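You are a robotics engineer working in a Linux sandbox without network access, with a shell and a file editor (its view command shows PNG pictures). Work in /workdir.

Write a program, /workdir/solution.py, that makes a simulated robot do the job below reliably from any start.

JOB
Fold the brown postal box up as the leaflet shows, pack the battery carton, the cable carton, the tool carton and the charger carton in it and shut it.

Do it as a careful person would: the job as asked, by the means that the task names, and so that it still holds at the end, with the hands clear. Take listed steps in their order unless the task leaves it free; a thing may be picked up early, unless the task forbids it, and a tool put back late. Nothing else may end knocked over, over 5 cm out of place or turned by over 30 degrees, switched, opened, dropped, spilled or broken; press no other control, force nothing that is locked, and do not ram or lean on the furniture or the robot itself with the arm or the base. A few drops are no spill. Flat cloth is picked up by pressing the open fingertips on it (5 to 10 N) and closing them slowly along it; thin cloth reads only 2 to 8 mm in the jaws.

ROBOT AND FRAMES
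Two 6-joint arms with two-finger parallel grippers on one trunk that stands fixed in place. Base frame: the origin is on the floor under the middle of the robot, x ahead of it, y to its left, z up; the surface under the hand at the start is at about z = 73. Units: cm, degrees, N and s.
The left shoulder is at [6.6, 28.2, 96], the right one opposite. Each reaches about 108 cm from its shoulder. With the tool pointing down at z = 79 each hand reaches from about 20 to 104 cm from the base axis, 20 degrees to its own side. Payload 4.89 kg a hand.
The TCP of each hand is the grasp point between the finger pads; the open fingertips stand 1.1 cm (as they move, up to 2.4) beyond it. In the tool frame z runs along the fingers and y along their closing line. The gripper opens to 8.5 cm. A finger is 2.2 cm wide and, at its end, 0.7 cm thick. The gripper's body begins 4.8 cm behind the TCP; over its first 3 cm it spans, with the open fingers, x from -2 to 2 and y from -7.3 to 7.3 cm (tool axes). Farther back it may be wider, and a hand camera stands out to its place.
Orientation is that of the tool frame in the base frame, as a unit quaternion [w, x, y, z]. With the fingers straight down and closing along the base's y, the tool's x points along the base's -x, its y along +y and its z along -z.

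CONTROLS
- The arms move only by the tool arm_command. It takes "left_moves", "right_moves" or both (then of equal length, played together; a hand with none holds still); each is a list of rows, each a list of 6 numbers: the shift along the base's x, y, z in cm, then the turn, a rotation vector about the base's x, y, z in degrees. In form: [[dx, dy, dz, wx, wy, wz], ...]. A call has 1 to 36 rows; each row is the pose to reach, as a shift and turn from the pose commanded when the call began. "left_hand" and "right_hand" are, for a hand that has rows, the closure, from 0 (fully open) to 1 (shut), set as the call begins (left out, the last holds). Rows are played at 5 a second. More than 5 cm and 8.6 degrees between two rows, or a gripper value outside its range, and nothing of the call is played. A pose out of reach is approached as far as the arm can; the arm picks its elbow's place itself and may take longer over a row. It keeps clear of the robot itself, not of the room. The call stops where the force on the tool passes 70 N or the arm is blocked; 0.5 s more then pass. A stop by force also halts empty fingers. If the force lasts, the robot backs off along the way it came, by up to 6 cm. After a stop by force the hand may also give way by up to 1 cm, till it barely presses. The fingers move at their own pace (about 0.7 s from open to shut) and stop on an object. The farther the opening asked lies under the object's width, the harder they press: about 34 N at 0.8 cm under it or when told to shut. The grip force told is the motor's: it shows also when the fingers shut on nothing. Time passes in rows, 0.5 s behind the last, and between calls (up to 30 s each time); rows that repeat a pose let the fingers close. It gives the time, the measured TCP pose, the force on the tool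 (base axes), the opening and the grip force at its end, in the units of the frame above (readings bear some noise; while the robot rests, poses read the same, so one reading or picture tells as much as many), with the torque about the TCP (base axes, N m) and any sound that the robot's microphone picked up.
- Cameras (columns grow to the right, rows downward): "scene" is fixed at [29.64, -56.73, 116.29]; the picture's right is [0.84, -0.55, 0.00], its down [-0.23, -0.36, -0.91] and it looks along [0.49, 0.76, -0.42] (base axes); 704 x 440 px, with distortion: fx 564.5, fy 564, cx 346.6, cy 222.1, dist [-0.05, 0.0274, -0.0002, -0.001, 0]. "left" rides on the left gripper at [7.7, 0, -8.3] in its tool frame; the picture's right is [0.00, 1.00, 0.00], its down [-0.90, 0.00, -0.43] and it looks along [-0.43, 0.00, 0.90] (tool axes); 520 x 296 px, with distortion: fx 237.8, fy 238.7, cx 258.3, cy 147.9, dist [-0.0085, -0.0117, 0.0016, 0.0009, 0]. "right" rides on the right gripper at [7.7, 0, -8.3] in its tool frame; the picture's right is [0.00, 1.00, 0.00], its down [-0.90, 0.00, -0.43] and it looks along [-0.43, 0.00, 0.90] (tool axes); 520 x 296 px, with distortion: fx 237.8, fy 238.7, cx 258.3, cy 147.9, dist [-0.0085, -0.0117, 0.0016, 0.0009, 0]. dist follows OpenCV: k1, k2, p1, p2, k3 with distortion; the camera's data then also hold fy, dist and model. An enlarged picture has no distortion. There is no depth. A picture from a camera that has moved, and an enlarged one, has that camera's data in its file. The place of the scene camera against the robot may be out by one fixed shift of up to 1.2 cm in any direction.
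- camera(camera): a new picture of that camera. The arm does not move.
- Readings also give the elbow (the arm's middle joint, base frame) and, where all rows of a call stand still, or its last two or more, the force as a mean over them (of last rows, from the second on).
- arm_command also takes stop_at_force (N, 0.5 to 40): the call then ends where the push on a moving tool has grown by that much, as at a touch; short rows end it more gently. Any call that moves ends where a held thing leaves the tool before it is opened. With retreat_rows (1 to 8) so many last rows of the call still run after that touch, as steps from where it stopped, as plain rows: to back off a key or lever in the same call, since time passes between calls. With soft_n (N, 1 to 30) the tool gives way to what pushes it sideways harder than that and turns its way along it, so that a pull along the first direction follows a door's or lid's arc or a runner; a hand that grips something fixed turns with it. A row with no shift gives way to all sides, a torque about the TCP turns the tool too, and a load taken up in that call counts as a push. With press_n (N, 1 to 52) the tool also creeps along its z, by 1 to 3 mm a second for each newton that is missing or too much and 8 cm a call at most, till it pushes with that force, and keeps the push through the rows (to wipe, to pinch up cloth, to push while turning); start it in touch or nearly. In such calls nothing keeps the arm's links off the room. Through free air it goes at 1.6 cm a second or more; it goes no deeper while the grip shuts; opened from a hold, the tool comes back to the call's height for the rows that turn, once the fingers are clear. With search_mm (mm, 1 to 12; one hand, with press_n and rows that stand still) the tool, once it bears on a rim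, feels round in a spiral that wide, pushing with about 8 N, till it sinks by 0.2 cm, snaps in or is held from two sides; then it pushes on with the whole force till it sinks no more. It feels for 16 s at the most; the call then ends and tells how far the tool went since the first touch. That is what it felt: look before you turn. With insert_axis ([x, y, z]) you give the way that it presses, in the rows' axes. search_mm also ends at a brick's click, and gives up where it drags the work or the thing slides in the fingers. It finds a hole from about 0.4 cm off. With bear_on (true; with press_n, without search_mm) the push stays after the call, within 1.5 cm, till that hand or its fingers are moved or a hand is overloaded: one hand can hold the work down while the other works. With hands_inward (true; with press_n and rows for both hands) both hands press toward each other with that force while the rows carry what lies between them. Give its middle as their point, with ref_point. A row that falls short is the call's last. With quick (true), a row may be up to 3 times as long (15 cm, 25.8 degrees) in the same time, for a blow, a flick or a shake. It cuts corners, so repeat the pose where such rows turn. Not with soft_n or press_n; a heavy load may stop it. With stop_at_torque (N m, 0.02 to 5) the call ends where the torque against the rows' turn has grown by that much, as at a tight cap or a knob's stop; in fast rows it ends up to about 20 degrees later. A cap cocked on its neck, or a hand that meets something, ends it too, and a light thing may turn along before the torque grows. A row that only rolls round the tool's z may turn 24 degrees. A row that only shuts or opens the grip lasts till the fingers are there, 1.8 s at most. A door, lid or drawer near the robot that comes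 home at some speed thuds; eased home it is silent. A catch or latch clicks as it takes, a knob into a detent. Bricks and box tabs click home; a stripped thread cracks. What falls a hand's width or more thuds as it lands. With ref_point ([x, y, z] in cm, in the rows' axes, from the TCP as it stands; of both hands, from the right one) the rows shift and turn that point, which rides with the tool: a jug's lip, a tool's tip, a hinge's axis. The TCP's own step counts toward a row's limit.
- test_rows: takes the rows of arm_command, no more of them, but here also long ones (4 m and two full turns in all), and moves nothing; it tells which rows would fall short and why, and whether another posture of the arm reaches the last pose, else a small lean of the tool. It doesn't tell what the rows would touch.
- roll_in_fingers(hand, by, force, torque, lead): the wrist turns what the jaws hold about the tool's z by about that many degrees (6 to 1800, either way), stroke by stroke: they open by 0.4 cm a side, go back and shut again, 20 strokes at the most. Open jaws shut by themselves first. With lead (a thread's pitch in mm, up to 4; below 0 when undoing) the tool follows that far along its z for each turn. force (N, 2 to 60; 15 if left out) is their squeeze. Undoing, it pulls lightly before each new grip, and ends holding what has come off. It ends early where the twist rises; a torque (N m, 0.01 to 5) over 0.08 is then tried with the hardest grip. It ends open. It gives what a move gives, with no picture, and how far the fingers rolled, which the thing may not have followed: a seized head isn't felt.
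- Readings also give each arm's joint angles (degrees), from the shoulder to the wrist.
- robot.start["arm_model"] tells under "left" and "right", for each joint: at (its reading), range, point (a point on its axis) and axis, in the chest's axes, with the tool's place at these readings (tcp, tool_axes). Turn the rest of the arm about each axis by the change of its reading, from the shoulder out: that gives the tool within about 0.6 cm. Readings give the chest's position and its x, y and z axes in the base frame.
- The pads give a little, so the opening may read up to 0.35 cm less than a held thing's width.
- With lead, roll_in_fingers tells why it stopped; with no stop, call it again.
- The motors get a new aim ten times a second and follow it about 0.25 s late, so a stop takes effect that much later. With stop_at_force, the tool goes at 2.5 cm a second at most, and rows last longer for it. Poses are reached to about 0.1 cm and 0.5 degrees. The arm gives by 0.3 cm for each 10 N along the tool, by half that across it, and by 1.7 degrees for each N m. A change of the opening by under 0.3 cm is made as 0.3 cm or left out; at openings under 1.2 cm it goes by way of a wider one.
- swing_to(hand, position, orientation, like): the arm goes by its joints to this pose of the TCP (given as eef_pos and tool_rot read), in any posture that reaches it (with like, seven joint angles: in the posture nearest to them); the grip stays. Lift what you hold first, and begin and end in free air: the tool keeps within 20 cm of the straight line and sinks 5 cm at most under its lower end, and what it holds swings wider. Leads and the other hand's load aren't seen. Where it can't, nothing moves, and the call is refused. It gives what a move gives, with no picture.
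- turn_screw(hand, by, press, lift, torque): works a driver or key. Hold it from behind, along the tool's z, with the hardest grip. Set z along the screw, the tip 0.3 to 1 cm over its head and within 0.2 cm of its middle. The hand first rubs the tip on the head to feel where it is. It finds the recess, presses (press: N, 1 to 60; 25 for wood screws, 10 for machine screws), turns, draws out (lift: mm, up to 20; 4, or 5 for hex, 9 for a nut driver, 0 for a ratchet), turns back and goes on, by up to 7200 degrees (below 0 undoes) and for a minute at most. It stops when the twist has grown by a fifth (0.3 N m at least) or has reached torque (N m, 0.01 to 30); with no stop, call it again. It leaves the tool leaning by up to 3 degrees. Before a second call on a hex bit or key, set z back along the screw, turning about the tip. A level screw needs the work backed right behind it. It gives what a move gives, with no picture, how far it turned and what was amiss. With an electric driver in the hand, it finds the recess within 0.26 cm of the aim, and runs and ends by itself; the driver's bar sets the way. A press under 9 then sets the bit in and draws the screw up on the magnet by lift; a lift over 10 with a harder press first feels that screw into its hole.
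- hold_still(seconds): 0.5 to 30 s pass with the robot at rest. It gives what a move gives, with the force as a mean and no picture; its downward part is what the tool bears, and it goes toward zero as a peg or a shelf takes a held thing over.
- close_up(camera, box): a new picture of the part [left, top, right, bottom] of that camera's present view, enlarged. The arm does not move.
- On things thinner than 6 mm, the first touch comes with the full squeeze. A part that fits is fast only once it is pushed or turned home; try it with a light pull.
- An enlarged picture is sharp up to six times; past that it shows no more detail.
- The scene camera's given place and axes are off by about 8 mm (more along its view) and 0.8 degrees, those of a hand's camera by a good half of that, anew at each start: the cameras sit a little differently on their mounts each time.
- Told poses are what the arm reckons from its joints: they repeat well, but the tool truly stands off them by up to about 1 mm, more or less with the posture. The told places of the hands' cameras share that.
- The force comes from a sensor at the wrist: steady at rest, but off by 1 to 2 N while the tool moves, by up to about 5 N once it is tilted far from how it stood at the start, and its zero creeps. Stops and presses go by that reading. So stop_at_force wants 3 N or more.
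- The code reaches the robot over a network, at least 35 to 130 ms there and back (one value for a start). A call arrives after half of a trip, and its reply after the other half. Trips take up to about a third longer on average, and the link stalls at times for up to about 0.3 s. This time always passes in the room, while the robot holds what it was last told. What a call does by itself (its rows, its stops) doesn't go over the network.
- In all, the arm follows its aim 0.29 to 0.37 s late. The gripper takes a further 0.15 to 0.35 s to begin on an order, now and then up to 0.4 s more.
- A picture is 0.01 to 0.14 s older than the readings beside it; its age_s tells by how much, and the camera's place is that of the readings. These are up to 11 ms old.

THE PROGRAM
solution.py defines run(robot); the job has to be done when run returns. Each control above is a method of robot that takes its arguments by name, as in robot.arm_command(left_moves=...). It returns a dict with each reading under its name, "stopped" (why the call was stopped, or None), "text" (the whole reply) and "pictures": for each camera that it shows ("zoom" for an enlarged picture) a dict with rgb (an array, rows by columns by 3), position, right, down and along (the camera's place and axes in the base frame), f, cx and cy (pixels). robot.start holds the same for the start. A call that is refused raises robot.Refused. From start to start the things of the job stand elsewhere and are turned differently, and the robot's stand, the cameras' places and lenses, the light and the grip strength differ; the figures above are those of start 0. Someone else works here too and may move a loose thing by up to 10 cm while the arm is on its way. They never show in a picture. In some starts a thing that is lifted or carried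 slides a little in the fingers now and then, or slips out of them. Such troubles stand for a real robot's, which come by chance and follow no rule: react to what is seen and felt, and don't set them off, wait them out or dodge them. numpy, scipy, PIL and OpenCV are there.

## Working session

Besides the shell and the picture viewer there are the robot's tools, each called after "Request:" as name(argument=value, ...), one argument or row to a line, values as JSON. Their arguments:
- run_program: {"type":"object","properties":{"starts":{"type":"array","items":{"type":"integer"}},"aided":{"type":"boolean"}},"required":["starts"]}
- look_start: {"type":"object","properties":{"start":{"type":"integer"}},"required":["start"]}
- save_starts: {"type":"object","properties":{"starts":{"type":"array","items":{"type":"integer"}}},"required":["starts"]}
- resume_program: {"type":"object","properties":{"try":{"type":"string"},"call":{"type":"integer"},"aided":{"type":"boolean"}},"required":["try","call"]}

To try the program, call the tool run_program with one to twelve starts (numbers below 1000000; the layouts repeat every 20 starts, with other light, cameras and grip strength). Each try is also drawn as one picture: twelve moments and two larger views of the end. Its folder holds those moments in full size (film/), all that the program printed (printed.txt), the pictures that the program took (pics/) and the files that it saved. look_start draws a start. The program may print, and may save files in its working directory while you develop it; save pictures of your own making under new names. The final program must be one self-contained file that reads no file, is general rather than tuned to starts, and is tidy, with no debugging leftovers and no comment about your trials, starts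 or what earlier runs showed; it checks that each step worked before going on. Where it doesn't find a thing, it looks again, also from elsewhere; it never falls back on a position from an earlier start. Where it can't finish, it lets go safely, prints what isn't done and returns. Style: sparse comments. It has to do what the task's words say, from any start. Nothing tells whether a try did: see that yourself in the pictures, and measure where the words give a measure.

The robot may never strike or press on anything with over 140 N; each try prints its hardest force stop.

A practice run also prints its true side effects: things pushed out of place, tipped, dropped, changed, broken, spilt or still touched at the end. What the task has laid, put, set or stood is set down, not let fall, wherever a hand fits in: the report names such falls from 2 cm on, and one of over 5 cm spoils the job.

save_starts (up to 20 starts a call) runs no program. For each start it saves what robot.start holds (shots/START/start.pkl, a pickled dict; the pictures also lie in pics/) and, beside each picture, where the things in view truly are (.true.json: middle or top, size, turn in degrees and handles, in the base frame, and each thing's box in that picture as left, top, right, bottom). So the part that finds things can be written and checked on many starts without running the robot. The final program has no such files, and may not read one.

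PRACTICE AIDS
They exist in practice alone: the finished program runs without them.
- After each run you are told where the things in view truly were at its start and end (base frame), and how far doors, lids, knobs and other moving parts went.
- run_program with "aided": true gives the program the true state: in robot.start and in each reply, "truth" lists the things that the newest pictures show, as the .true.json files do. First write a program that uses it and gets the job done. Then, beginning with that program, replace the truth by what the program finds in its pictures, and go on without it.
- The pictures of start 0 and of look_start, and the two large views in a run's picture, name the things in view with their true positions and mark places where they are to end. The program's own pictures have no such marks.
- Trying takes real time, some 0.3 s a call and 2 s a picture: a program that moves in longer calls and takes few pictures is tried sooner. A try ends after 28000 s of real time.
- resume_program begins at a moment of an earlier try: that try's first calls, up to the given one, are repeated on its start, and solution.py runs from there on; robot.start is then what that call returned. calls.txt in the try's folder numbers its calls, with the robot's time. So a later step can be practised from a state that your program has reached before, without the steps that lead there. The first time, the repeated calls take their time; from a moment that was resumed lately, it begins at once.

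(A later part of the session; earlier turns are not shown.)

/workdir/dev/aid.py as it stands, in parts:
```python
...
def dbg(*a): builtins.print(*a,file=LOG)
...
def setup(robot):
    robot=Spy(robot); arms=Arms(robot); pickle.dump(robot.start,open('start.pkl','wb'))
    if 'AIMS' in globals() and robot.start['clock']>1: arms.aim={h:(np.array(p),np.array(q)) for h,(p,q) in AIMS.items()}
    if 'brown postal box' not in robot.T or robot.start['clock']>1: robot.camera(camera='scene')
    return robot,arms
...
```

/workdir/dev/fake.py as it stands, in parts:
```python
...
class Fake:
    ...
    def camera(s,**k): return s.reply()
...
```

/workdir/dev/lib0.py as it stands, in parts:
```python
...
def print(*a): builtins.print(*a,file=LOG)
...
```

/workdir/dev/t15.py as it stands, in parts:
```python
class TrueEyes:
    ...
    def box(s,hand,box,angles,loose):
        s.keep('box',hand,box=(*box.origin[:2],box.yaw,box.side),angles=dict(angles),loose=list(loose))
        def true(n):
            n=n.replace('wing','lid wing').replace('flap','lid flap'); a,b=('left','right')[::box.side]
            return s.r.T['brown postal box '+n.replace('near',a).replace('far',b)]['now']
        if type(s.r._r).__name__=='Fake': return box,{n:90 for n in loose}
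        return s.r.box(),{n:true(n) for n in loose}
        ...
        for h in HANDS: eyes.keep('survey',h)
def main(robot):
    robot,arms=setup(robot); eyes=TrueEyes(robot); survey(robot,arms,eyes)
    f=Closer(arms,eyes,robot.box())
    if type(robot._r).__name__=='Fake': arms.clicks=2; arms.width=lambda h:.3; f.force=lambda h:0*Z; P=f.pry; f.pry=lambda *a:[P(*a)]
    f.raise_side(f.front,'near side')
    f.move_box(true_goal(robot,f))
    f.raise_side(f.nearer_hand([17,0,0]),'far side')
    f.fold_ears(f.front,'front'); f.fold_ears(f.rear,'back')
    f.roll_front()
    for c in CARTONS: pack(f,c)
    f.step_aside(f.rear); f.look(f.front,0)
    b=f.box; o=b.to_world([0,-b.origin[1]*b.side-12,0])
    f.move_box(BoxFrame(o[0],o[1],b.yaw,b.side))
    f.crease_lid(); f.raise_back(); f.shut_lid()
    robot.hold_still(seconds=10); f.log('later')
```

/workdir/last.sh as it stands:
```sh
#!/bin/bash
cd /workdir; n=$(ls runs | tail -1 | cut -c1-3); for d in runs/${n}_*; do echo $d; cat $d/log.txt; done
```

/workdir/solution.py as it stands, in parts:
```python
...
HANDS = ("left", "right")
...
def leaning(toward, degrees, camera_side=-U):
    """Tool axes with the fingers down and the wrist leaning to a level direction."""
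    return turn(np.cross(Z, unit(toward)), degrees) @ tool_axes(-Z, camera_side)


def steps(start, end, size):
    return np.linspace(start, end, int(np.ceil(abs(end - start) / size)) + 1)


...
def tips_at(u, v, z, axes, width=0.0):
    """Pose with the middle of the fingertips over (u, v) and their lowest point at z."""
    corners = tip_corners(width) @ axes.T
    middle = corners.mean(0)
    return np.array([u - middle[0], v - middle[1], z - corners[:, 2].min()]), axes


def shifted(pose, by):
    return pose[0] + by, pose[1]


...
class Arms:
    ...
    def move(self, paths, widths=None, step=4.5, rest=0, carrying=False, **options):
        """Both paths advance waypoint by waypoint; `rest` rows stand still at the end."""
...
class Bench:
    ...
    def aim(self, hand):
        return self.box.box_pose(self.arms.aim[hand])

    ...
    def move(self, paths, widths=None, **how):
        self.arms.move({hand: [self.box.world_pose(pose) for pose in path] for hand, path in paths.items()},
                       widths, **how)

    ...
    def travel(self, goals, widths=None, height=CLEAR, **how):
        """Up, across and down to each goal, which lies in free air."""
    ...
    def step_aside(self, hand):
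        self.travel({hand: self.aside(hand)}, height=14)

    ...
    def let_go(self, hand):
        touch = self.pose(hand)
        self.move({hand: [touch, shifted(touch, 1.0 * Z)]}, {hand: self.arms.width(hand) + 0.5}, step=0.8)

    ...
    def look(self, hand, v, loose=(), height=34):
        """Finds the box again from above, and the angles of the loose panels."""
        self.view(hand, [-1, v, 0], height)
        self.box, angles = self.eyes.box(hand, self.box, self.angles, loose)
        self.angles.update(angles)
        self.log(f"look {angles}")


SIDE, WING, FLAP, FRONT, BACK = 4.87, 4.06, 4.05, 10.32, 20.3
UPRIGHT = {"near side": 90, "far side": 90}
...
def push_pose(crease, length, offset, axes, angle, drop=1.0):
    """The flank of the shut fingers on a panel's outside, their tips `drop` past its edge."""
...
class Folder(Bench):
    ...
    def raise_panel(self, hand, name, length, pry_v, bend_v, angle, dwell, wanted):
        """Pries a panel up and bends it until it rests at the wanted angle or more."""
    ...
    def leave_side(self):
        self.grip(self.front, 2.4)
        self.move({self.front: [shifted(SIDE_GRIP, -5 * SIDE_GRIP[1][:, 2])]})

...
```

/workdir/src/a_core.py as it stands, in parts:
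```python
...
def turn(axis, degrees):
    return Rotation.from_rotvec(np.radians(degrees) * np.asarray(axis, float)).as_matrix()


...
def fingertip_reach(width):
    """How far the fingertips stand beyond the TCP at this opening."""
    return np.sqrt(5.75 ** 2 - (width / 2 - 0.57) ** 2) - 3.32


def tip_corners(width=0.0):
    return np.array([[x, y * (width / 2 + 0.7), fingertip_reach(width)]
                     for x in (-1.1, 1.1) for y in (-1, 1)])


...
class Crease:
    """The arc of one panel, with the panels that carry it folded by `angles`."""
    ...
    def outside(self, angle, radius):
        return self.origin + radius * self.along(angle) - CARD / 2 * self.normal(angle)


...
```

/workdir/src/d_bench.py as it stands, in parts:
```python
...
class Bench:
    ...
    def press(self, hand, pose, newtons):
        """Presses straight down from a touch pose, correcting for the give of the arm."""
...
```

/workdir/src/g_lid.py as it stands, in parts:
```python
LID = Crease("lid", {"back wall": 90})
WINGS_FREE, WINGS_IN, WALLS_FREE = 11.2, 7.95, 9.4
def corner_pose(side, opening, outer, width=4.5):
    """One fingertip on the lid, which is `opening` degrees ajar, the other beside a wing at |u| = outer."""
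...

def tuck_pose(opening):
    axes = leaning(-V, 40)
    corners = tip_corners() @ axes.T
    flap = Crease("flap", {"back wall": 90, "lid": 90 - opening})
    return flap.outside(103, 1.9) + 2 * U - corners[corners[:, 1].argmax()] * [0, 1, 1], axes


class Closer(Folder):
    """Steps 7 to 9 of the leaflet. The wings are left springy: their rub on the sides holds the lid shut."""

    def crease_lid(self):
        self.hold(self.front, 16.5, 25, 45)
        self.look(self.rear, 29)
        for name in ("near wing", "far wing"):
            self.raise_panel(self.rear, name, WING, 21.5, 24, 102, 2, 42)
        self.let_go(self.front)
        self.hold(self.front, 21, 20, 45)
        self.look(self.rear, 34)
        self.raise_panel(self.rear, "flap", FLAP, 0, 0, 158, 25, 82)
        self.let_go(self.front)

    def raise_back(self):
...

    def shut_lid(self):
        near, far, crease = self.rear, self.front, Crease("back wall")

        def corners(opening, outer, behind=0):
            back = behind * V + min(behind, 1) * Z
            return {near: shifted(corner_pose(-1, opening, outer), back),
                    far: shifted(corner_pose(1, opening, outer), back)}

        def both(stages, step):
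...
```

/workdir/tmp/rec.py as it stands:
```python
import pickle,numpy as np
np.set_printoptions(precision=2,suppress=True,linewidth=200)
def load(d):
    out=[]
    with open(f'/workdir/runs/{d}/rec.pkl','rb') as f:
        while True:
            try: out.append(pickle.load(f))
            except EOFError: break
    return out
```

View /workdir/runs/029_start0/film.png

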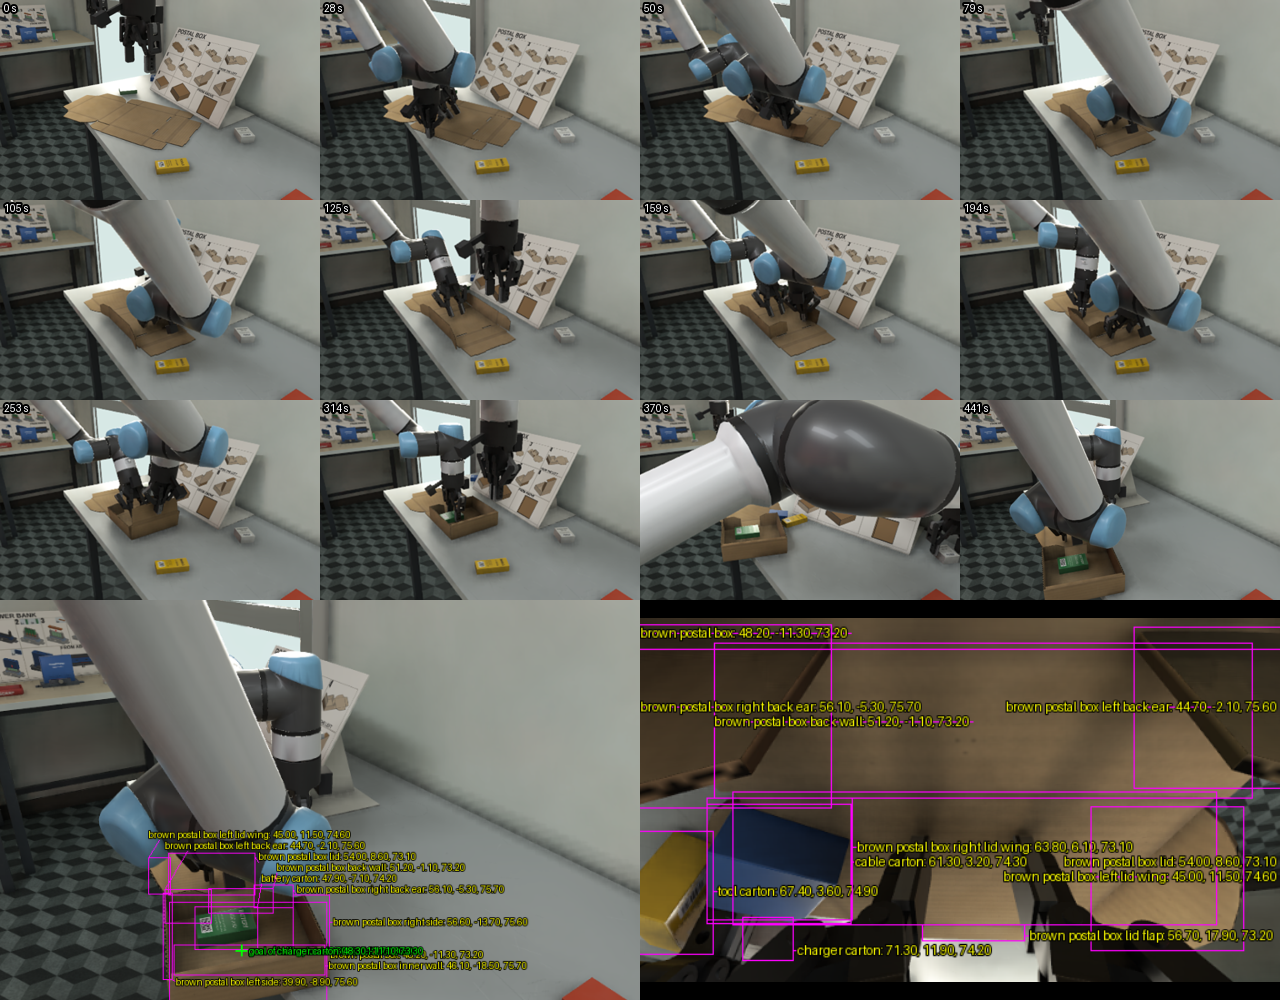

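```bash
cd /workdir && python3 - <<'E'
import sys; sys.path.insert(0,'tmp')
from rec import load
import numpy as np
np.set_printoptions(precision=2,suppress=True,linewidth=200)
def TT(r):
    t=r.get('truth',[]); t=t.get('things',[]) if isinstance(t,dict) else t
    return {x['name']:x for x in t}
for n,name,kw,r in load('029_start0'):
    if n in(128,130,134,135,140): print(n,[(k,v['centre'],v['yaw']) for k,v in TT(r).items() if 'leaflet' in k])
for n,name,kw,r in load('029_start5'):
    if n>=180:
        print(n,name,r.get('left_eef_pos'),r.get('left_ft_force'),r.get('right_eef_pos'),r.get('right_ft_force'))
        if n==184:
            print(np.array(kw['left_moves'])); print([(k,v['centre'],v.get('yaw'),v.get('tilt'),v.get('now')) for k,v in TT(r).items() if 'carton' in k or 'wing' in k or k.endswith('box')])
E
```

```text
128 []
130 []
134 [('postal box leaflet', [94.6, 13.1, 86.3], -90.0)]
135 []
140 [('postal box leaflet', [85.8, -5.3, 86.3], -59.0)]
180 arm_command [43.6, 27.99, 95.3] [0.3, 0.0, 0.1] [49.45, 3.5, 75.74] [2.8, -0.6, 43.7]
181 arm_command [53.51, 16.92, 96.72] [-0.7, -0.4, -1.0] [49.44, 3.5, 75.74] [2.6, -0.5, 43.3]
182 camera None None None None
183 arm_command [35.47, 9.51, 76.02] [0.3, 0.2, 0.2] [49.43, 3.5, 75.74] [2.4, -1.0, 43.4]
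184 arm_command [36.06, 9.41, 75.38] [-1.5, 1.2, 1.9] [49.48, 3.48, 75.88] [0.5, -1.7, 4.5]
[[ 0.05  0.   -0.4   0.    0.    0.  ]
 [ 0.1   0.   -0.8   0.    0.    0.  ]
 [ 0.1   0.   -0.8   0.    0.    0.  ]
 [ 0.6   0.   -0.8   0.    0.    0.  ]
 [ 1.13  0.   -0.8   0.    0.    0.  ]
 [ 1.13  0.   -0.8   0.    0.    0.  ]]
[('brown postal box', [49.5, -12.0, 73.1], 0.0, 0, None), ('battery carton', [46.7, -8.8, 74.1], -90.0, 0, None), ('cable carton', [45.9, -14.8, 74.3], -180.0, 0, None), ('tool carton', [52.6, -14.6, 74.2], 90.0, 0, None), ('charger carton', [54.1, -9.1, 74.5], -90.0, 0, None), ('brown postal box left lid wing', [39.3, 9.0, 73.2], None, None, 0.2), ('brown postal box right lid wing', [59.5, 9.1, 73.2], None, None, 0.4)]
```

View /workdir/runs/029_start5/film.png

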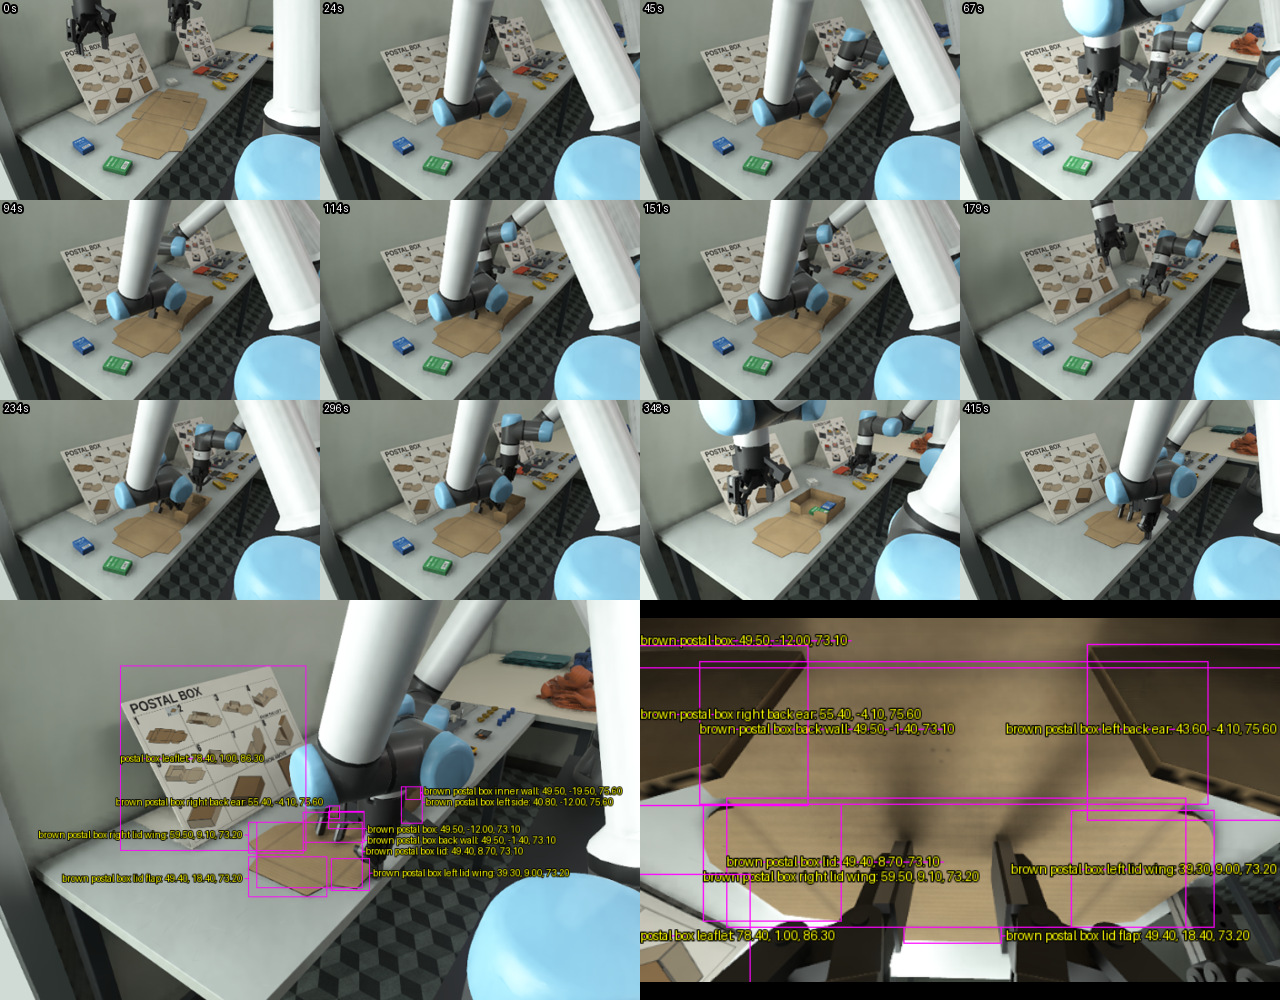

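```bash
cd /workdir
python3 - <<'E'
import re
s=open('src/g_lid.py').read()
a=s.index('def tuck_pose'); b=s.index('class Closer')
s=s[:a]+s[b:]
s=s.replace('"flap", FLAP, 0, 0, 158, 25, 82)','"flap", FLAP, 0, 0, 172, 40, 95)')
a=s.index('    def shut_lid')
s=s[:a].rstrip()+'''
        axes = leaning(V, 20, V)
        arc = ([push_pose(crease, BACK, -3 * U, axes, a, 2.0) for a in steps(8, 90, 7)]
               + [push_pose(LID, BACK - 4.9, -3 * U, axes, a, 2.0) for a in steps(6, 58, 7)])
        self.travel({hand: shifted(arc[0], 2 * V)}, {hand: 0})
        self.move({hand: arc}, step=2.5, rest=40)
        self.log("lid bent")
        self.move({hand: arc[-1:4:-1]}, step=2.5)
        self.log("rest")
        self.leave_side()

    def shut_lid(self):
        sides = {self.rear: -1, self.front: 1}

        def corners(opening, outer, behind=0):
            return {hand: shifted(corner_pose(side, opening, outer), behind * V + min(behind, 1) * Z)
                    for hand, side in sides.items()}

        def both(stages, **how):
            return self.move({hand: [stage[hand] for stage in stages] for hand in HANDS}, **how)

        behind = corners(60, WINGS_FREE, 17)
        self.move({self.front: [tips_at(0, -9, 18, behind[self.front][1]), tips_at(8, -6, 23, behind[self.front][1])]})
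        self.travel(behind, dict.fromkeys(HANDS, 4.5), 25)
        self.log("behind")
        for b in (12, 8, 4, 1):
            both([corners(60, WINGS_FREE, b)], step=1.2)
            self.log(f"behind {b}")
        both([corners(60, WINGS_FREE)], step=0.8)
        self.log("swept")
        both([corners(60, WINGS_IN)], step=0.4)
        self.log("squeezed")
        for o in (50, 40, 30, 22):
            both([corners(o + 4, WINGS_IN), corners(o, WINGS_IN)], step=0.8)
            self.log(f"open {o}")
        both([corners(22, WALLS_FREE)], step=0.4)
        self.log("wings free")
        for o in (17, 13, 9, 5, 2, 0, -2):
            both([corners(o, WALLS_FREE)], step=0.3, stop_at_force=20)
            self.log(f"open {o}")
        both([corners(-2, WALLS_FREE)], rest=50)
        self.move({hand: [shifted(self.aim(hand), 1 * Z)] for hand in HANDS}, step=0.3)
        self.log("up")
        self.move({hand: [shifted(self.aim(hand), 6 * Z)] for hand in HANDS}, step=1.2)
        self.log("up")
        self.angles.update(dict.fromkeys(["back wall", "lid", "near wing", "far wing", "flap"], 90))
        self.step_aside(self.rear)
        self.look(self.front, -14, ["lid"], 30)
'''
open('src/g_lid.py','w').write(s)
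t=open('dev/t15.py').read()
a=t.index('def main')
open('dev/eyes_true.py','w').write(t[:a])
open('dev/t16.py','w').write('''def main(robot):
    robot,arms=setup(robot); eyes=TrueEyes(robot)
    f=Closer(arms,eyes,robot.box())
    f.angles.update(dict.fromkeys([*UPRIGHT,"near front ear","far front ear","near back ear","far back ear","front wall","wall top","inner wall"],90)); f.angles.update({'near wing':50,'far wing':50})
    f.raise_panel(f.rear, "flap", FLAP, 0, 0, 172, 40, 95)
    f.let_go(f.front)
    f.raise_back(); f.shut_lid()
    robot.hold_still(seconds=20); f.log('later')
''')
E
cat > build.sh <<'E'
#!/bin/bash
cd /workdir; cat src/[a-y]*.py dev/aid.py dev/eyes_true.py dev/$1.py > solution.py
if [ -n "$2" ]; then python3 dev/aims.py $2 $3 >> solution.py; fi
E
cat dev/aims.py; ./build.sh t16 029_start10 208; tail -c 600 solution.py; python3 -c "
import json;t=json.load(open('shots/0/pics/000_scene.true.json'));t=t['things'] if isinstance(t,dict) else t
print([x for x in t if 'flap' in x['name']])"
```

```text
"""prints AIMS=... for resuming try argv[1] at call argv[2]"""
import sys,os,re; sys.path.insert(0,'/workdir/tmp')
from rec import *
from scipy.spatial.transform import Rotation as Rot
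d,call=sys.argv[1],int(sys.argv[2])
R=load(d); total=len([l for l in open(f'/workdir/runs/{d}/calls.txt') if l[0].isdigit()]); first=total-len(R)
src=open(f'/workdir/runs/{d}/solution.py').read(); m=re.search(r'^AIMS=(\{.*\})$',src,re.M)
if first:
    A={h:(np.array(p),np.array(q)) for h,(p,q) in eval(m.group(1)).items()}
else:
    st=pickle.load(open(f"/workdir/shots/{int(d.split('start')[1])}/start.pkl",'rb')) if not os.path.exists(f'/workdir/runs/{d}/start.pkl') else pickle.load(open(f'/workdir/runs/{d}/start.pkl','rb'))
    A={h:(np.array(st[h+'_eef_pos']),Rot.from_quat(np.roll(st[h+'_tool_rot'],-1)).as_matrix()) for h in ('left','right')}
for n,name,kw,r in R[:call-first]:
    for h in A:
        if name=='arm_command' and h+'_moves' in kw:
            x=np.array(kw[h+'_moves'][-1]); A[h]=(A[h][0]+x[:3],Rot.from_rotvec(np.radians(x[3:])).as_matrix()@A[h][1])
        if name=='arm_command' and (r['stopped'] or np.linalg.norm(r[h+'_ft_force'])<2.5 and np.linalg.norm(r[h+'_eef_pos']-A[h][0])>.3): A[h]=(np.array(r[h+'_eef_pos']),Rot.from_quat(np.roll(r[h+'_tool_rot'],-1)).as_matrix())
print('AIMS='+repr({h:(p.tolist(),q.tolist()) for h,(p,q) in A.items()}))
)
    robot.hold_still(seconds=20); f.log('later')
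AIMS={'left': ([71.30333874779514, 22.017433674332572, 96.81140839914173], [[-0.9562407461269447, 0.011569988575378153, -0.29235213495192847], [0.011064435101072176, 0.9999330654420661, 0.003382737283405518], [0.2923717047227363, -2.586486506028856e-16, -0.9563047559630355]]), 'right': ([66.61268610777086, 8.133545366752918, 73.51347507013192], [[-0.01087223288685926, -0.9999330654420665, 0.0039571691508270114], [-0.9396297228757431, 0.011569988575377221, 0.34199725035857087], [-0.342020143325669, -7.227545537527817e-17, -0.93969262078591]])}
[{'name': 'brown postal box lid flap', 'centre': [52.7, 37.3, 73.1], 'handles': [[52.1, 38.4, 73.1]], 'moves': 'turns', 'axis': [0.88, 0.48, 0.0], 'pivot': [53.6, 35.5, 73.1], 'now': 0.0, 'shut_open': [90.0, 0.0], 'box': [139, 209, 212, 242]}]
```

Request:
resume_program(
  try="029_start10",
  call=208,
  aided=true,
)

```text
start 10: the program ran to its end; ended at 657 s after 61 calls; force stops 0; side effects: none; picture: runs/030_start10/film.png
truly, at the start (base frame, cm): brown postal box middle [71.2, -7.6, 73.1], turned -2.0 degrees; battery carton middle [65.5, 31.5, 73.8], turned -132.0 degrees; brown postal box inside top [71.2, -7.4, 73.3], turned -2.0 degrees; cable carton middle [88.0, 25.9, 74.0], turned 167.0 degrees; tool carton middle [64.3, -34.4, 73.9], turned 21.0 degrees; charger carton middle [74.3, -37.2, 74.2], turned 129.0 degrees; brown postal box lid flap middle [72.0, 22.8, 73.1], turned to 0.0 degrees (shut 90.0, open 0.0); brown postal box lid middle [71.8, 13.1, 73.1], turned to 0.0 degrees (shut 90.0, open 0.0); brown postal box left lid wing middle [61.7, 13.7, 73.1], turned to 0.0 degrees (shut 90.0, open 0.0); brown postal box right lid wing middle [81.9, 13.2, 73.1], turned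 to 0.0 degrees (shut 90.0, open 0.0); brown postal box inner wall middle [70.7, -23.7, 73.1], turned to 0.0 degrees (shut 90.0, open 0.0); brown postal box wall top middle [70.8, -21.0, 73.1], turned to -0.0 degrees (shut 90.0, open 0.0); brown postal box back wall middle [71.5, 3.0, 73.1], turned to -0.0 degrees (shut 90.0, open 0.0); brown postal box front wall middle [70.9, -18.2, 73.1], turned to -0.0 degrees (shut 90.0, open 0.0); brown postal box left back ear middle [60.4, 3.3, 73.1], turned to 0.0 degrees (shut 90.0, open 0.0); brown postal box left front ear middle [59.8, -18.0, 73.1], turned to -0.0 degrees (shut 90.0, open 0.0)
truly, at the end (base frame, cm): brown postal box middle [64.4, -12.6, 73.1], turned -5.0 degrees; battery carton middle [61.7, -9.8, 74.1], turned -94.0 degrees; brown postal box inside top [64.4, -12.4, 73.3], turned -5.0 degrees; cable carton middle [60.5, -15.4, 74.3], turned -4.0 degrees; tool carton middle [67.2, -15.7, 74.2], turned 85.0 degrees; charger carton middle [69.4, -10.7, 74.5], turned 85.0 degrees; brown postal box lid flap middle [64.6, -10.3, 90.0], turned to 80.7 degrees (shut 90.0, open 0.0); brown postal box wall top middle [63.6, -20.4, 78.1], turned to 84.9 degrees (shut 90.0, open 0.0); brown postal box front wall middle [63.6, -20.7, 75.6], turned to 89.4 degrees (shut 90.0, open 0.0); brown postal box inner wall middle [63.7, -20.0, 75.7], turned to 94.2 degrees (shut 90.0, open 0.0); brown postal box right side middle [73.0, -13.4, 75.6], turned to 88.8 degrees (shut 90.0, open 0.0); brown postal box right lid wing middle [75.1, -6.0, 84.1], turned to -1.5 degrees (shut 90.0, open 0.0); brown postal box lid middle [65.1, -4.9, 83.8], turned to 65.1 degrees (shut 90.0, open 0.0); brown postal box left side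 middle [55.7, -11.8, 75.6], turned to 88.8 degrees (shut 90.0, open 0.0); brown postal box left lid wing middle [55.0, -4.1, 84.2], turned to -2.4 degrees (shut 90.0, open 0.0); brown postal box right back ear middle [71.0, -5.3, 75.7], turned to 89.9 degrees (shut 90.0, open 0.0)
truly, parts that move: brown postal box lid flap turns from 90 (shut) to 0 (open) degrees: 0 at the start, 0 to 165.6 on the way, 80.7 at the end; brown postal box lid turns from 90 (shut) to 0 (open) degrees: 0 at the start, -1 to 103.2 on the way, 65.1 at the end; brown postal box left lid wing turns from 90 (shut) to 0 (open) degrees: 0 at the start, -26.2 to 99.1 on the way, -2.4 at the end; brown postal box right lid wing turns from 90 (shut) to 0 (open) degrees: 0 at the start, -26 to 96.6 on the way, -1.5 at the end; brown postal box inner wall turns from 90 (shut) to 0 (open) degrees: 0 at the start, 0 to 109.4 on the way, 94.2 at the end; brown postal box wall top turns from 90 (shut) to 0 (open) degrees: -0 at the start, -0 to 98.5 on the way, 84.9 at the end; brown postal box back wall turns from 90 (shut) to 0 (open) degrees: -0 at the start, -0.2 to 72 on the way, 72 at the end; brown postal box front wall turns from 90 (shut) to 0 (open) degrees: -0 at the start, -0.1 to 92.5 on the way, 89.4 at the end
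```

```bash
cd /workdir && cut -c1-170 runs/030_start10/log.txt
```

```text
#5 t=490 edge: [67.0 -11.9 -1] Ls=90 Rs=89 LBe=89 RBe=90 I=93 Lw=50 Rw=49 L(-2 20 3|0.0) R(-2 -11 41|3.7)
#6 t=493 pried flap 0.72: [67.0 -11.9 -1] Fl=52 L(-1 9 6|0.0) R(-2 -10 41|3.7)
#9 t=509 bent 172: [67.0 -11.9 -1] Fl=166 L(-1 0 8|0.0) R(-0 -1 40|3.7)
#12 t=516 look {'flap': 98.9}: [67.0 -11.9 -1] Fl=99 L(0 -0 1|8.5) R(-1 -1 41|3.7)
#16 t=525 slid: [64.6 -11.9 -1] LFe=90 RFe=90 F=89 T=86 L(0 -1 1|8.5) R(-0 0 -1|0.3)
#19 t=535 lifted: [64.6 -11.8 -1] tilt1 Lid=11 Fl=87 L(0 -3 -3|0.3) R(0 2 2|0.3)
#22 t=540 rest: [64.5 -11.9 -1] Lid=-1 Fl=90 L(1 -1 0|3.0) R(-1 1 -1|0.3)
#25 t=559 lid bent: [65.0 -13.1 -4] Ls=89 LBe=90 I=94 Lid=50 Lw=34 Rw=48 Fl=67 L(-4 39 40|0.0) R(5 -34 -11|0.3)
#26 t=563 rest: [64.9 -12.4 -3] tilt2 LBe=89 Lid=55 Fl=68 L(0 1 2|0.0) R(-0 -3 5|0.4)
resync left [-0.1   0.11 -7.59] [ 0.11 -0.06  0.  ]
resync right [ 0.36  3.94 -7.42] [-0.16  0.19 -0.03]
#32 t=576 behind: [64.8 -12.3 -4] B=40 Lid=26 Rw=46 Fl=80 L(-0 1 2|4.5) R(-0 -1 -1|4.5)
#33 t=579 behind 12: [64.9 -12.3 -4] B=31 Lid=49 Lw=40 L(-1 2 6|4.6) R(-0 -0 -1|4.5)
#34 t=580 behind 8: [65.0 -12.4 -4] B=30 Lid=66 Lw=43 L(-1 2 6|4.6) R(0 0 -1|4.5)
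#35 t=582 behind 4: [65.2 -12.4 -5] B=41 Lid=69 Rw=48 Fl=81 L(-1 2 4|4.6) R(-1 0 -1|4.5)
#36 t=584 behind 1: [65.5 -12.4 -6] B=59 Lid=60 L(0 2 3|4.6) R(-0 0 -1|4.5)
#37 t=585 swept: [65.6 -12.3 -6] B=58 Lid=68 L(-1 1 4|4.5) R(-0 -0 -0|4.5)
#38 t=588 squeezed: [64.5 -12.4 -5] tilt1 Ls=92 Rs=92 B=62 Lid=65 Lw=71 Rw=71 L(-18 3 5|4.7) R(18 -1 -2|4.7)
#39 t=590 open 50: [64.4 -12.7 -5] Lid=72 Lw=68 Rw=68 L(-20 3 6|4.7) R(18 -0 -0|4.7)
#40 t=591 open 40: [64.5 -12.8 -4] Lid=80 Lw=62 Rw=62 L(-24 4 8|4.7) R(21 1 4|4.8)
#41 t=594 open 30: [64.6 -13.0 -4] Lid=88 Lw=52 Rw=51 L(-29 6 11|4.8) R(26 1 6|4.8)
#42 t=595 open 22: [64.6 -13.3 -4] Lid=92 Lw=42 Rw=41 L(-35 12 26|4.8) R(30 4 16|4.8)
#43 t=597 wings free: [64.6 -13.3 -4] Lid=96 Lw=31 Rw=30 L(-10 0 13|4.6) R(7 -4 10|4.6)
#44 t=598 open 17: [64.6 -13.3 -4] Lw=27 Rw=27 L(-26 4 12|4.9) R(16 2 15|4.8)
#45 t=600 open 13: [64.2 -13.4 -5] Ls=91 Rs=91 Lid=101 Lw=2 Rw=3 L(-1 0 6|4.8) R(2 -1 5|4.8)
#46 t=603 open 9: [64.2 -13.4 -5] Ls=90 Rs=90 Lid=102 Lw=-4 Rw=-4 L(-1 1 12|4.8) R(1 1 6|4.7)
#47 t=604 open 5: [64.2 -13.4 -5] Lid=103 Lw=-15 Rw=-15 L(2 4 20|4.8) R(-5 0 18|4.8)
#48 t=606 open 2: [64.2 -13.4 -5] Ls=89 Rs=89 Lw=-19 Rw=-18 L(2 3 26|4.8) R(-8 -1 26|4.8)
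#49 t=607 open 0: [64.2 -13.4 -5] Lw=-21 Rw=-20 L(1 0 31|4.9) R(-8 -3 33|4.9)
#50 t=608 open -2: [64.2 -13.4 -5] Lw=-24 Rw=-23 L(1 -3 34|4.9) R(-10 -6 38|5.0)
#54 t=624 up: [64.4 -12.6 -5] Rs=88 T=85 Lid=100 Lw=-22 Rw=-20 Fl=80 L(2 -1 12|4.8) R(-3 -3 10|4.8) #53 stopped in row 4 (right hand): the held thing left the tool; the c
#55 t=626 up: [64.4 -12.5 -5] Rs=89 Lid=89 Lw=-2 Rw=-6 L(1 1 1|4.6) R(-1 -0 -1|4.5)
resync left [-0.07 -0.06  0.2 ] [-0.11  0.    0.01]
resync right [-0.01 -0.06  0.25] [-0.09 -0.02  0.26]
#60 t=636 look {'lid': 65.1}: [64.4 -12.6 -5] B=72 Lid=65 Rw=-2 Fl=81 L(1 0 1|4.6) R(-0 0 -1|8.5)
#61 t=657 later: [64.4 -12.6 -5]  L(1 0 1|4.6) R(-0 0 -1|8.5)
```

View /workdir/runs/030_start10/film.png

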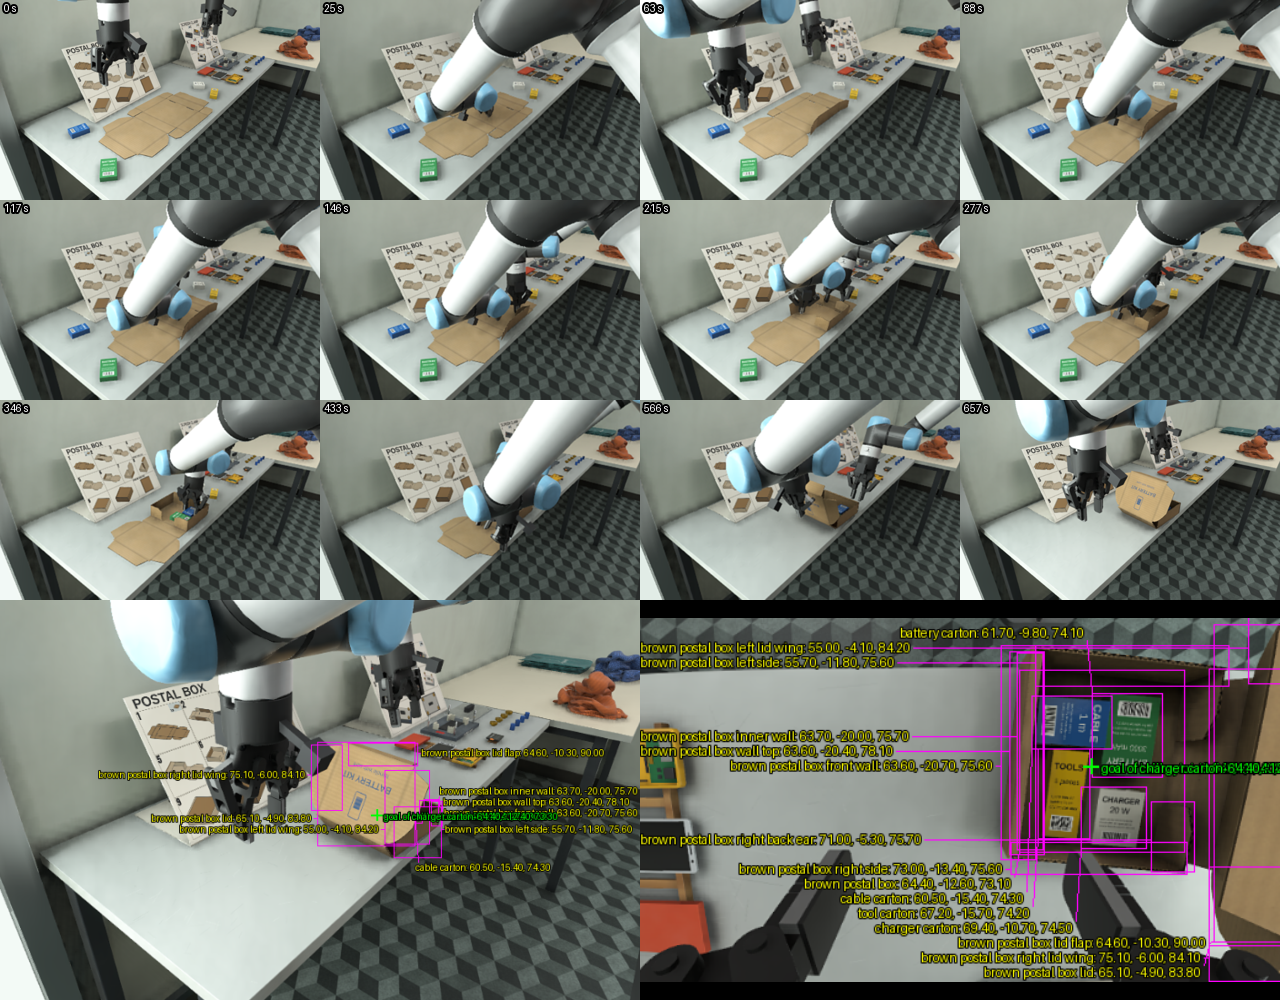

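```bash
cd /workdir && python3 - <<'E'
import sys; sys.path.insert(0,'tmp')
from rec import *
for n,name,kw,r in load('030_start10'):
    if 27<=n<=32:
        print(n,r['clock'],r['left_eef_pos'],r['right_eef_pos'],r['left_ft_force'],r['right_ft_force'],r['stopped'],[(h,len(kw[h+'_moves']),np.array(kw[h+'_moves'][-1])) for h in ('left','right') if h+'_moves' in kw])
        if n==30: print(r['text'][:1500]); print(np.c_[np.array(kw['left_moves'])[::2],np.array(kw['right_moves'])[::2]]); print(r.keys())
E
```

```text
27 564.6 [61.8, 12.63, 86.69] [55.78, -15.64, 78.13] [0.0, 0.4, 2.1] [-1.7, 0.0, -0.6] None [('right', 2, array([ 0.,  0.,  0.,  0.,  0., -0.]))]
28 565.8 [61.8, 12.62, 86.69] [55.75, -17.36, 82.79] [-0.1, 0.2, 2.2] [-1.1, 0.6, -1.0] None [('right', 2, array([-0.02, -1.71,  4.7 ,  0.  ,  0.  ,  0.  ]))]
29 568.4 [61.8, 12.64, 86.69] [73.01, -18.03, 98.59] [0.1, 0.5, 1.9] [-0.5, -0.3, -1.4] None [('right', 9, array([ 17.28,  -0.67,  15.79, -23.36,  20.39, -29.42]))]
30 572.0 [54.06, 7.73, 97.93] [74.81, 3.33, 97.99] [0.2, 1.1, 1.8] [-0.6, -0.5, -1.0] None [('left', 13, array([ -7.8 ,  -4.77,   3.67,  -5.51, -19.27,  29.2 ])), ('right', 13, array([ 2.18, 25.22, -8.04,  0.  ,  0.  ,  0.  ]))]
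clock: 572.0
left_eef_pos: [54.06, 7.73, 97.93]
left_tool_rot: [0.295, 0.508, 0.809, -0.005]
left_ft_force: [0.2, 1.1, 1.8]
left_moment: [-0.08, 0.16, -0.07]
left_grip_width: 4.52
left_finger_force: 0.3
left_joint angles: [19.0, 7.4, 0.0, 123.7, 164.7, 82.1, -42.8]
left_elbow: [10.9, 39.6, 138.11]
right_eef_pos: [74.81, 3.33, 97.99]
right_tool_rot: [-0.112, -0.473, 0.872, 0.064]
right_ft_force: [-0.6, -0.5, -1.0]
right_moment: [0.04, -0.05, 0.02]
right_grip_width: 4.48
right_finger_force: 0.1
right_joint angles: [22.3, 69.6, 0.0, 1.1, 57.1, 84.2, -35.4]
right_elbow: [42.61, -26.3, 110.8]
right hand out of reach, approached as far as the arm can: row 9 (row 9: joint 3 at its end (1 is at the shoulder); short by 3.9 cm and 0.0 degrees)
left joints allow a turn about the tool's z of: [130.0, -210.0]
right joints allow a turn about the tool's z of: [210.0, -140.0]
chest position: [0.0, -0.01, 96.0]
chest axes: [[1.0, 0.0, 0.0], [0.0, 1.0, 0.0], [0.0, 0.0, 1.0]]
[[  0.     0.     3.78   0.     0.     0.     0.     0.     0.     0.     0.    -0.  ]
 [  0.     0.    11.33   0.     0.    -0.     0.     0.     0.    -0.    -0.    -0.  ]
 [ -2.6   -1.59  11.33  -1.84  -6.42   9.73   0.73   8.41  -0.21  -0.    -0.    -0.  ]
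 [ -5.2   -3.18  11.33  -3.68 -12.84  19.47   1.45  16.81  -0.42   0.    -0.    -0.  ]
 [ -7.8   -4.77  11.33  -5.51 -19.27  29.2    2.18  25.22  -0.63  -0.    -0.    -0.  ]
 [ -7.8   -4.77   3.67  -5.51 -19.27  29.2    2.18  25.22  -8.04   0.     0.     0.  ]
 [ -7.8   -4.77   3.67  -5.51 -19.27  29.2    2.18  25.22  -8.04   0.     0.     0.  ]]
dict_keys(['stopped', 'text', 'clock', 'left_eef_pos', 'left_tool_rot', 'left_ft_force', 'left_moment', 'left_grip_width', 'left_finger_force', 'left_joint angles', 'left_elbow', 'right_eef_pos', 'right_tool_rot', 'right_ft_force', 'right_moment', 'right_grip_width', 'right_finger_force', 'right_joint angles', 'right_elbow', 'right hand out of reach, approached as far as the arm can', "left joints allow a turn about the tool's z of", "right joints allow a turn about the tool's z of", 'chest position', 'chest axes', 'truth'])
31 574.5 [53.95, 7.88, 90.33] [74.84, 3.28, 98.0] [0.0, 1.2, 2.1] [-0.4, -0.2, -1.2] None [('left', 4, array([-0.1 ,  0.11, -7.59,  0.11, -0.06,  0.  ]))]
32 576.2 [53.94, 7.9, 90.33] [75.11, 7.08, 90.59] [-0.2, 1.0, 2.0] [-0.1, -0.8, -0.7] None [('right', 4, array([ 0.36,  3.94, -7.42, -0.16,  0.19, -0.03]))]
```

```bash
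cd /workdir
cat > dev/t17.py <<'E'
def tuck_pose(opening):
    axes = leaning(-V, 40)
    corners = tip_corners() @ axes.T
    flap = Crease("flap", {"back wall": 87, "lid": 93 - opening})
    return flap.outside(103, 1.9) + 2 * U - corners[corners[:, 1].argmax()] * [0, 1, 1], axes
def main(robot):
    robot,arms=setup(robot); eyes=TrueEyes(robot)
    f=Closer(arms,eyes,robot.box()); near,far=f.rear,f.front; f.log('start')
    p,ax=f.aim(near); tips=[p+ax@[0,s*2.25,fingertip_reach(4.5)] for s in (1,-1)]; tip=max(tips,key=lambda t:t[0]); d=tip-LID.origin
    o0=np.degrees(np.arctan2(d[2],-d[1])); dbg(tip,o0)
    def at(o): return LID.origin+turn(U,o0-o)@d+p-tip, ax
    f.move({far: [shifted(f.aim(far), -5 * f.aim(far)[1][:, 2])]})
    f.travel({far: shifted(tuck_pose(22), -2 * V)}, {far: 0}, 17); f.log('at flap')
    for o in (35,26): f.move({near:[at(o)]},step=.4); f.log(f'o {o}')
    for o in (22,17,12.5): f.move({near:[at(o+4)],far:[tuck_pose(o)]},step=.4); f.log(f'tuck {o}')
    f.move({far: [shifted(tuck_pose(12.5), 2 * Z - 2 * V)]})
    top=tips_at(2,-5,5.35,leaning(-V,30,-V))
    f.move({far:[shifted(top,4*Z-4*V),shifted(top,4*Z)]})
    for z in (2,1,.5,0): f.move({far:[shifted(top,z*Z)]},step=.3); f.log(f'down {z}')
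    f.move({near:[shifted(f.aim(near),5*Z)]},step=1); f.step_aside(near); f.log('near away')
    f.press(far,top,15); f.move({far:[f.aim(far)]},rest=30); f.log('pressed')
    f.move({far:[shifted(top,1*Z)]},step=.2); f.log('up'); f.move({far:[shifted(top,6*Z)]},step=1); f.log('up')
    f.look(far,-14,['lid'],30)
    for i in range(2): robot.hold_still(seconds=15); robot.camera(camera='scene'); f.log('later')
E
./build.sh t17 029_start10 245
```

```text
(no output)
```

Request:
resume_program(
  try="029_start10",
  call=245,
  aided=true,
)

```text
start 10: the program ran to its end; ended at 596 s after 13 calls; force stops 1, the hardest at 75 N; side effects: kit box lid is still touched; picture: runs/031_start10/film.png
truly, at the start (base frame, cm): brown postal box middle [71.2, -7.6, 73.1], turned -2.0 degrees; battery carton middle [65.5, 31.5, 73.8], turned -132.0 degrees; brown postal box inside top [71.2, -7.4, 73.3], turned -2.0 degrees; cable carton middle [88.0, 25.9, 74.0], turned 167.0 degrees; tool carton middle [64.3, -34.4, 73.9], turned 21.0 degrees; charger carton middle [74.3, -37.2, 74.2], turned 129.0 degrees; brown postal box lid flap middle [72.0, 22.8, 73.1], turned to 0.0 degrees (shut 90.0, open 0.0); brown postal box lid middle [71.8, 13.1, 73.1], turned to 0.0 degrees (shut 90.0, open 0.0); brown postal box left lid wing middle [61.7, 13.7, 73.1], turned to 0.0 degrees (shut 90.0, open 0.0); brown postal box right lid wing middle [81.9, 13.2, 73.1], turned to 0.0 degrees (shut 90.0, open 0.0); brown postal box inner wall middle [70.7, -23.7, 73.1], turned to 0.0 degrees (shut 90.0, open 0.0); brown postal box wall top middle [70.8, -21.0, 73.1], turned to -0.0 degrees (shut 90.0, open 0.0); brown postal box back wall middle [71.5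, 3.0, 73.1], turned to -0.0 degrees (shut 90.0, open 0.0); brown postal box front wall middle [70.9, -18.2, 73.1], turned to -0.0 degrees (shut 90.0, open 0.0); brown postal box left back ear middle [60.4, 3.3, 73.1], turned to 0.0 degrees (shut 90.0, open 0.0); brown postal box left front ear middle [59.8, -18.0, 73.1], turned to -0.0 degrees (shut 90.0, open 0.0)
truly, at the end (base frame, cm): brown postal box middle [64.9, -16.6, 73.1], turned 1.0 degrees; battery carton middle [61.9, -13.4, 74.1], turned -89.0 degrees; tool carton middle [67.9, -19.3, 74.2], turned 91.0 degrees; charger carton middle [69.4, -13.6, 74.5], turned 91.0 degrees; brown postal box left lid wing middle [56.6, -16.5, 78.3], turned to 87.7 degrees (shut 90.0, open 0.0); brown postal box lid flap middle [65.0, -23.5, 80.1], turned to 86.7 degrees (shut 90.0, open 0.0); brown postal box left side middle [56.2, -16.8, 75.6], turned to 89.7 degrees (shut 90.0, open 0.0); brown postal box wall top middle [65.0, -24.5, 78.0], turned to 95.1 degrees (shut 90.0, open 0.0); brown postal box lid middle [64.9, -15.5, 80.0], turned to 79.0 degrees (shut 90.0, open 0.0); brown postal box front wall middle [65.0, -24.8, 75.6], turned to 89.4 degrees (shut 90.0, open 0.0); brown postal box left back ear middle [58.8, -8.9, 75.6], turned to 89.3 degrees (shut 90.0, open 0.0); brown postal box right lid wing middle [73.1, -16.2, 78.3], turned to 87.7 degrees (shut 90.0, open 0.0); brown postal box right side middle [73.5, -16.5, 75.6], turned to 89.7 degrees (shut 90.0, open 0.0); brown postal box back wall middle [64.7, -8.3, 75.6], turned to 85.9 degrees (shut 90.0, open 0.0); brown postal box right back ear middle [70.6, -8.7, 75.6], turned to 89.3 degrees (shut 90.0, open 0.0); postal box leaflet middle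 [98.2, -2.6, 86.3], turned -89.0 degrees
truly, parts that move: brown postal box lid flap turns from 90 (shut) to 0 (open) degrees: 0 at the start, 0 to 155.5 on the way, 86.7 at the end; brown postal box lid turns from 90 (shut) to 0 (open) degrees: 0 at the start, -0.9 to 79.2 on the way, 79 at the end; brown postal box left lid wing turns from 90 (shut) to 0 (open) degrees: 0 at the start, 0 to 104.5 on the way, 87.7 at the end; brown postal box right lid wing turns from 90 (shut) to 0 (open) degrees: 0 at the start, 0 to 101.2 on the way, 87.7 at the end; brown postal box inner wall turns from 90 (shut) to 0 (open) degrees: 0 at the start, 0 to 93.4 on the way, 84 at the end; brown postal box wall top turns from 90 (shut) to 0 (open) degrees: -0 at the start, -0 to 95.1 on the way, 95.1 at the end; brown postal box back wall turns from 90 (shut) to 0 (open) degrees: -0 at the start, -0.1 to 90.5 on the way, 85.9 at the end; brown postal box front wall turns from 90 (shut) to 0 (open) degrees: -0 at the start, -0 to 89.4 on the way, 89.4 at the end
```

```bash
cd /workdir && ./last.sh | cut -c1-170
```

```text
runs/031_start10
#1 t=574 start: [64.7 -16.5 1] Ls=89 Rs=91 LBe=89 RBe=90 T=86 I=93 B=85 Lid=61 Lw=87 Rw=89 Fl=90 L(1 1 1|4.5) R(-2 0 -1|4.5)
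[-6.31  2.64  9.68] 39.95476042936896
#3 t=579 at flap: [64.7 -16.5 1]  L(1 1 0|4.5) R(-2 -0 -1|0.0)
#4 t=580 o 35: [64.7 -16.5 1] B=87 L(1 1 4|4.5) R(-2 -0 -1|0.0)
#5 t=582 o 26: [64.7 -16.5 1] Rs=90 LBe=90 B=89 Lid=66 Rw=88 L(1 -0 5|4.5) R(-2 -0 -1|0.0)
#6 t=584 tuck 22: [64.7 -16.5 1] Lid=67 Fl=100 L(1 0 4|4.5) R(-1 -2 -1|0.0)
#7 t=585 tuck 17: [64.7 -16.5 1] Lid=70 Fl=102 L(1 0 4|4.5) R(-1 -1 -0|0.0)
#8 t=587 tuck 12.5: [64.7 -16.5 1] B=90 Lid=74 L(1 -0 5|4.5) R(-1 -1 -0|0.0)
#11 t=593 down 2: [64.7 -16.5 1] LBe=89 RBe=89 I=85 B=86 Lid=79 Lw=88 Fl=86 L(1 1 1|4.5) R(-9 7 36|0.0)
#12 t=594 down 1: [64.7 -16.5 1] Ls=90 I=84 L(1 1 1|4.5) R(-16 8 60|0.0)
fted(top,z*Z)]},step=.3); f.log(f'down {z}')
                         ~~~~~~^^^^^^^^^^^^^^^^^^^^^^^^^^^^^^^^^^
  File "solution.py", line 298, in move
    self.arms.move({hand: [self.box.world_pose(pose) for pose in path] for hand, path in paths.items()},
    ~~~~~~~~~~~~~~^^^^^^^^^^^^^^^^^^^^^^^^^^^^^^^^^^^^^^^^^^^^^^^^^^^^^^^^^^^^^^^^^^^^^^^^^^^^^^^^^^^^^^
                   widths, **how)
                   ^^^^^^^^^^^^^^
  File "solution.py", line 242, in move
    raise Stopped(f"a move was {why}")
<run_path>.Stopped: a move was stopped in row 2 (right hand): the force on the tool passed its limit at 75 N (the readings are from after the stop); the commanded pose is

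#13 t=596 crash: [64.9 -16.6 1] Fl=87 L(1 1 1|4.5) R(-2 -1 5|0.0) #13 stopped in row 2 (right hand): the force on the tool passed its limit at 75 N (the readings are from
```

```bash
cd /workdir && python3 - <<'E'
s=open('dev/t17.py').read()
s=s.replace("for o in (22,17,12.5): f.move({near:[at(o+4)],far:[tuck_pose(o)]},step=.4)","for o in (22,17,12.5,10): f.move({near:[at(o+1)],far:[tuck_pose(max(o,12.5))]},step=.4)")
s=s.replace("for z in (2,1,.5,0): f.move({far:[shifted(top,z*Z)]},step=.3); f.log(f'down {z}')","for z in (2,1,.5,0.2): f.move({far:[shifted(top,z*Z)]},step=.3); f.log(f'down {z}')")
open('dev/t17.py','w').write(s)
E
./build.sh t17 029_start10 245
```

```text
(no output)
```

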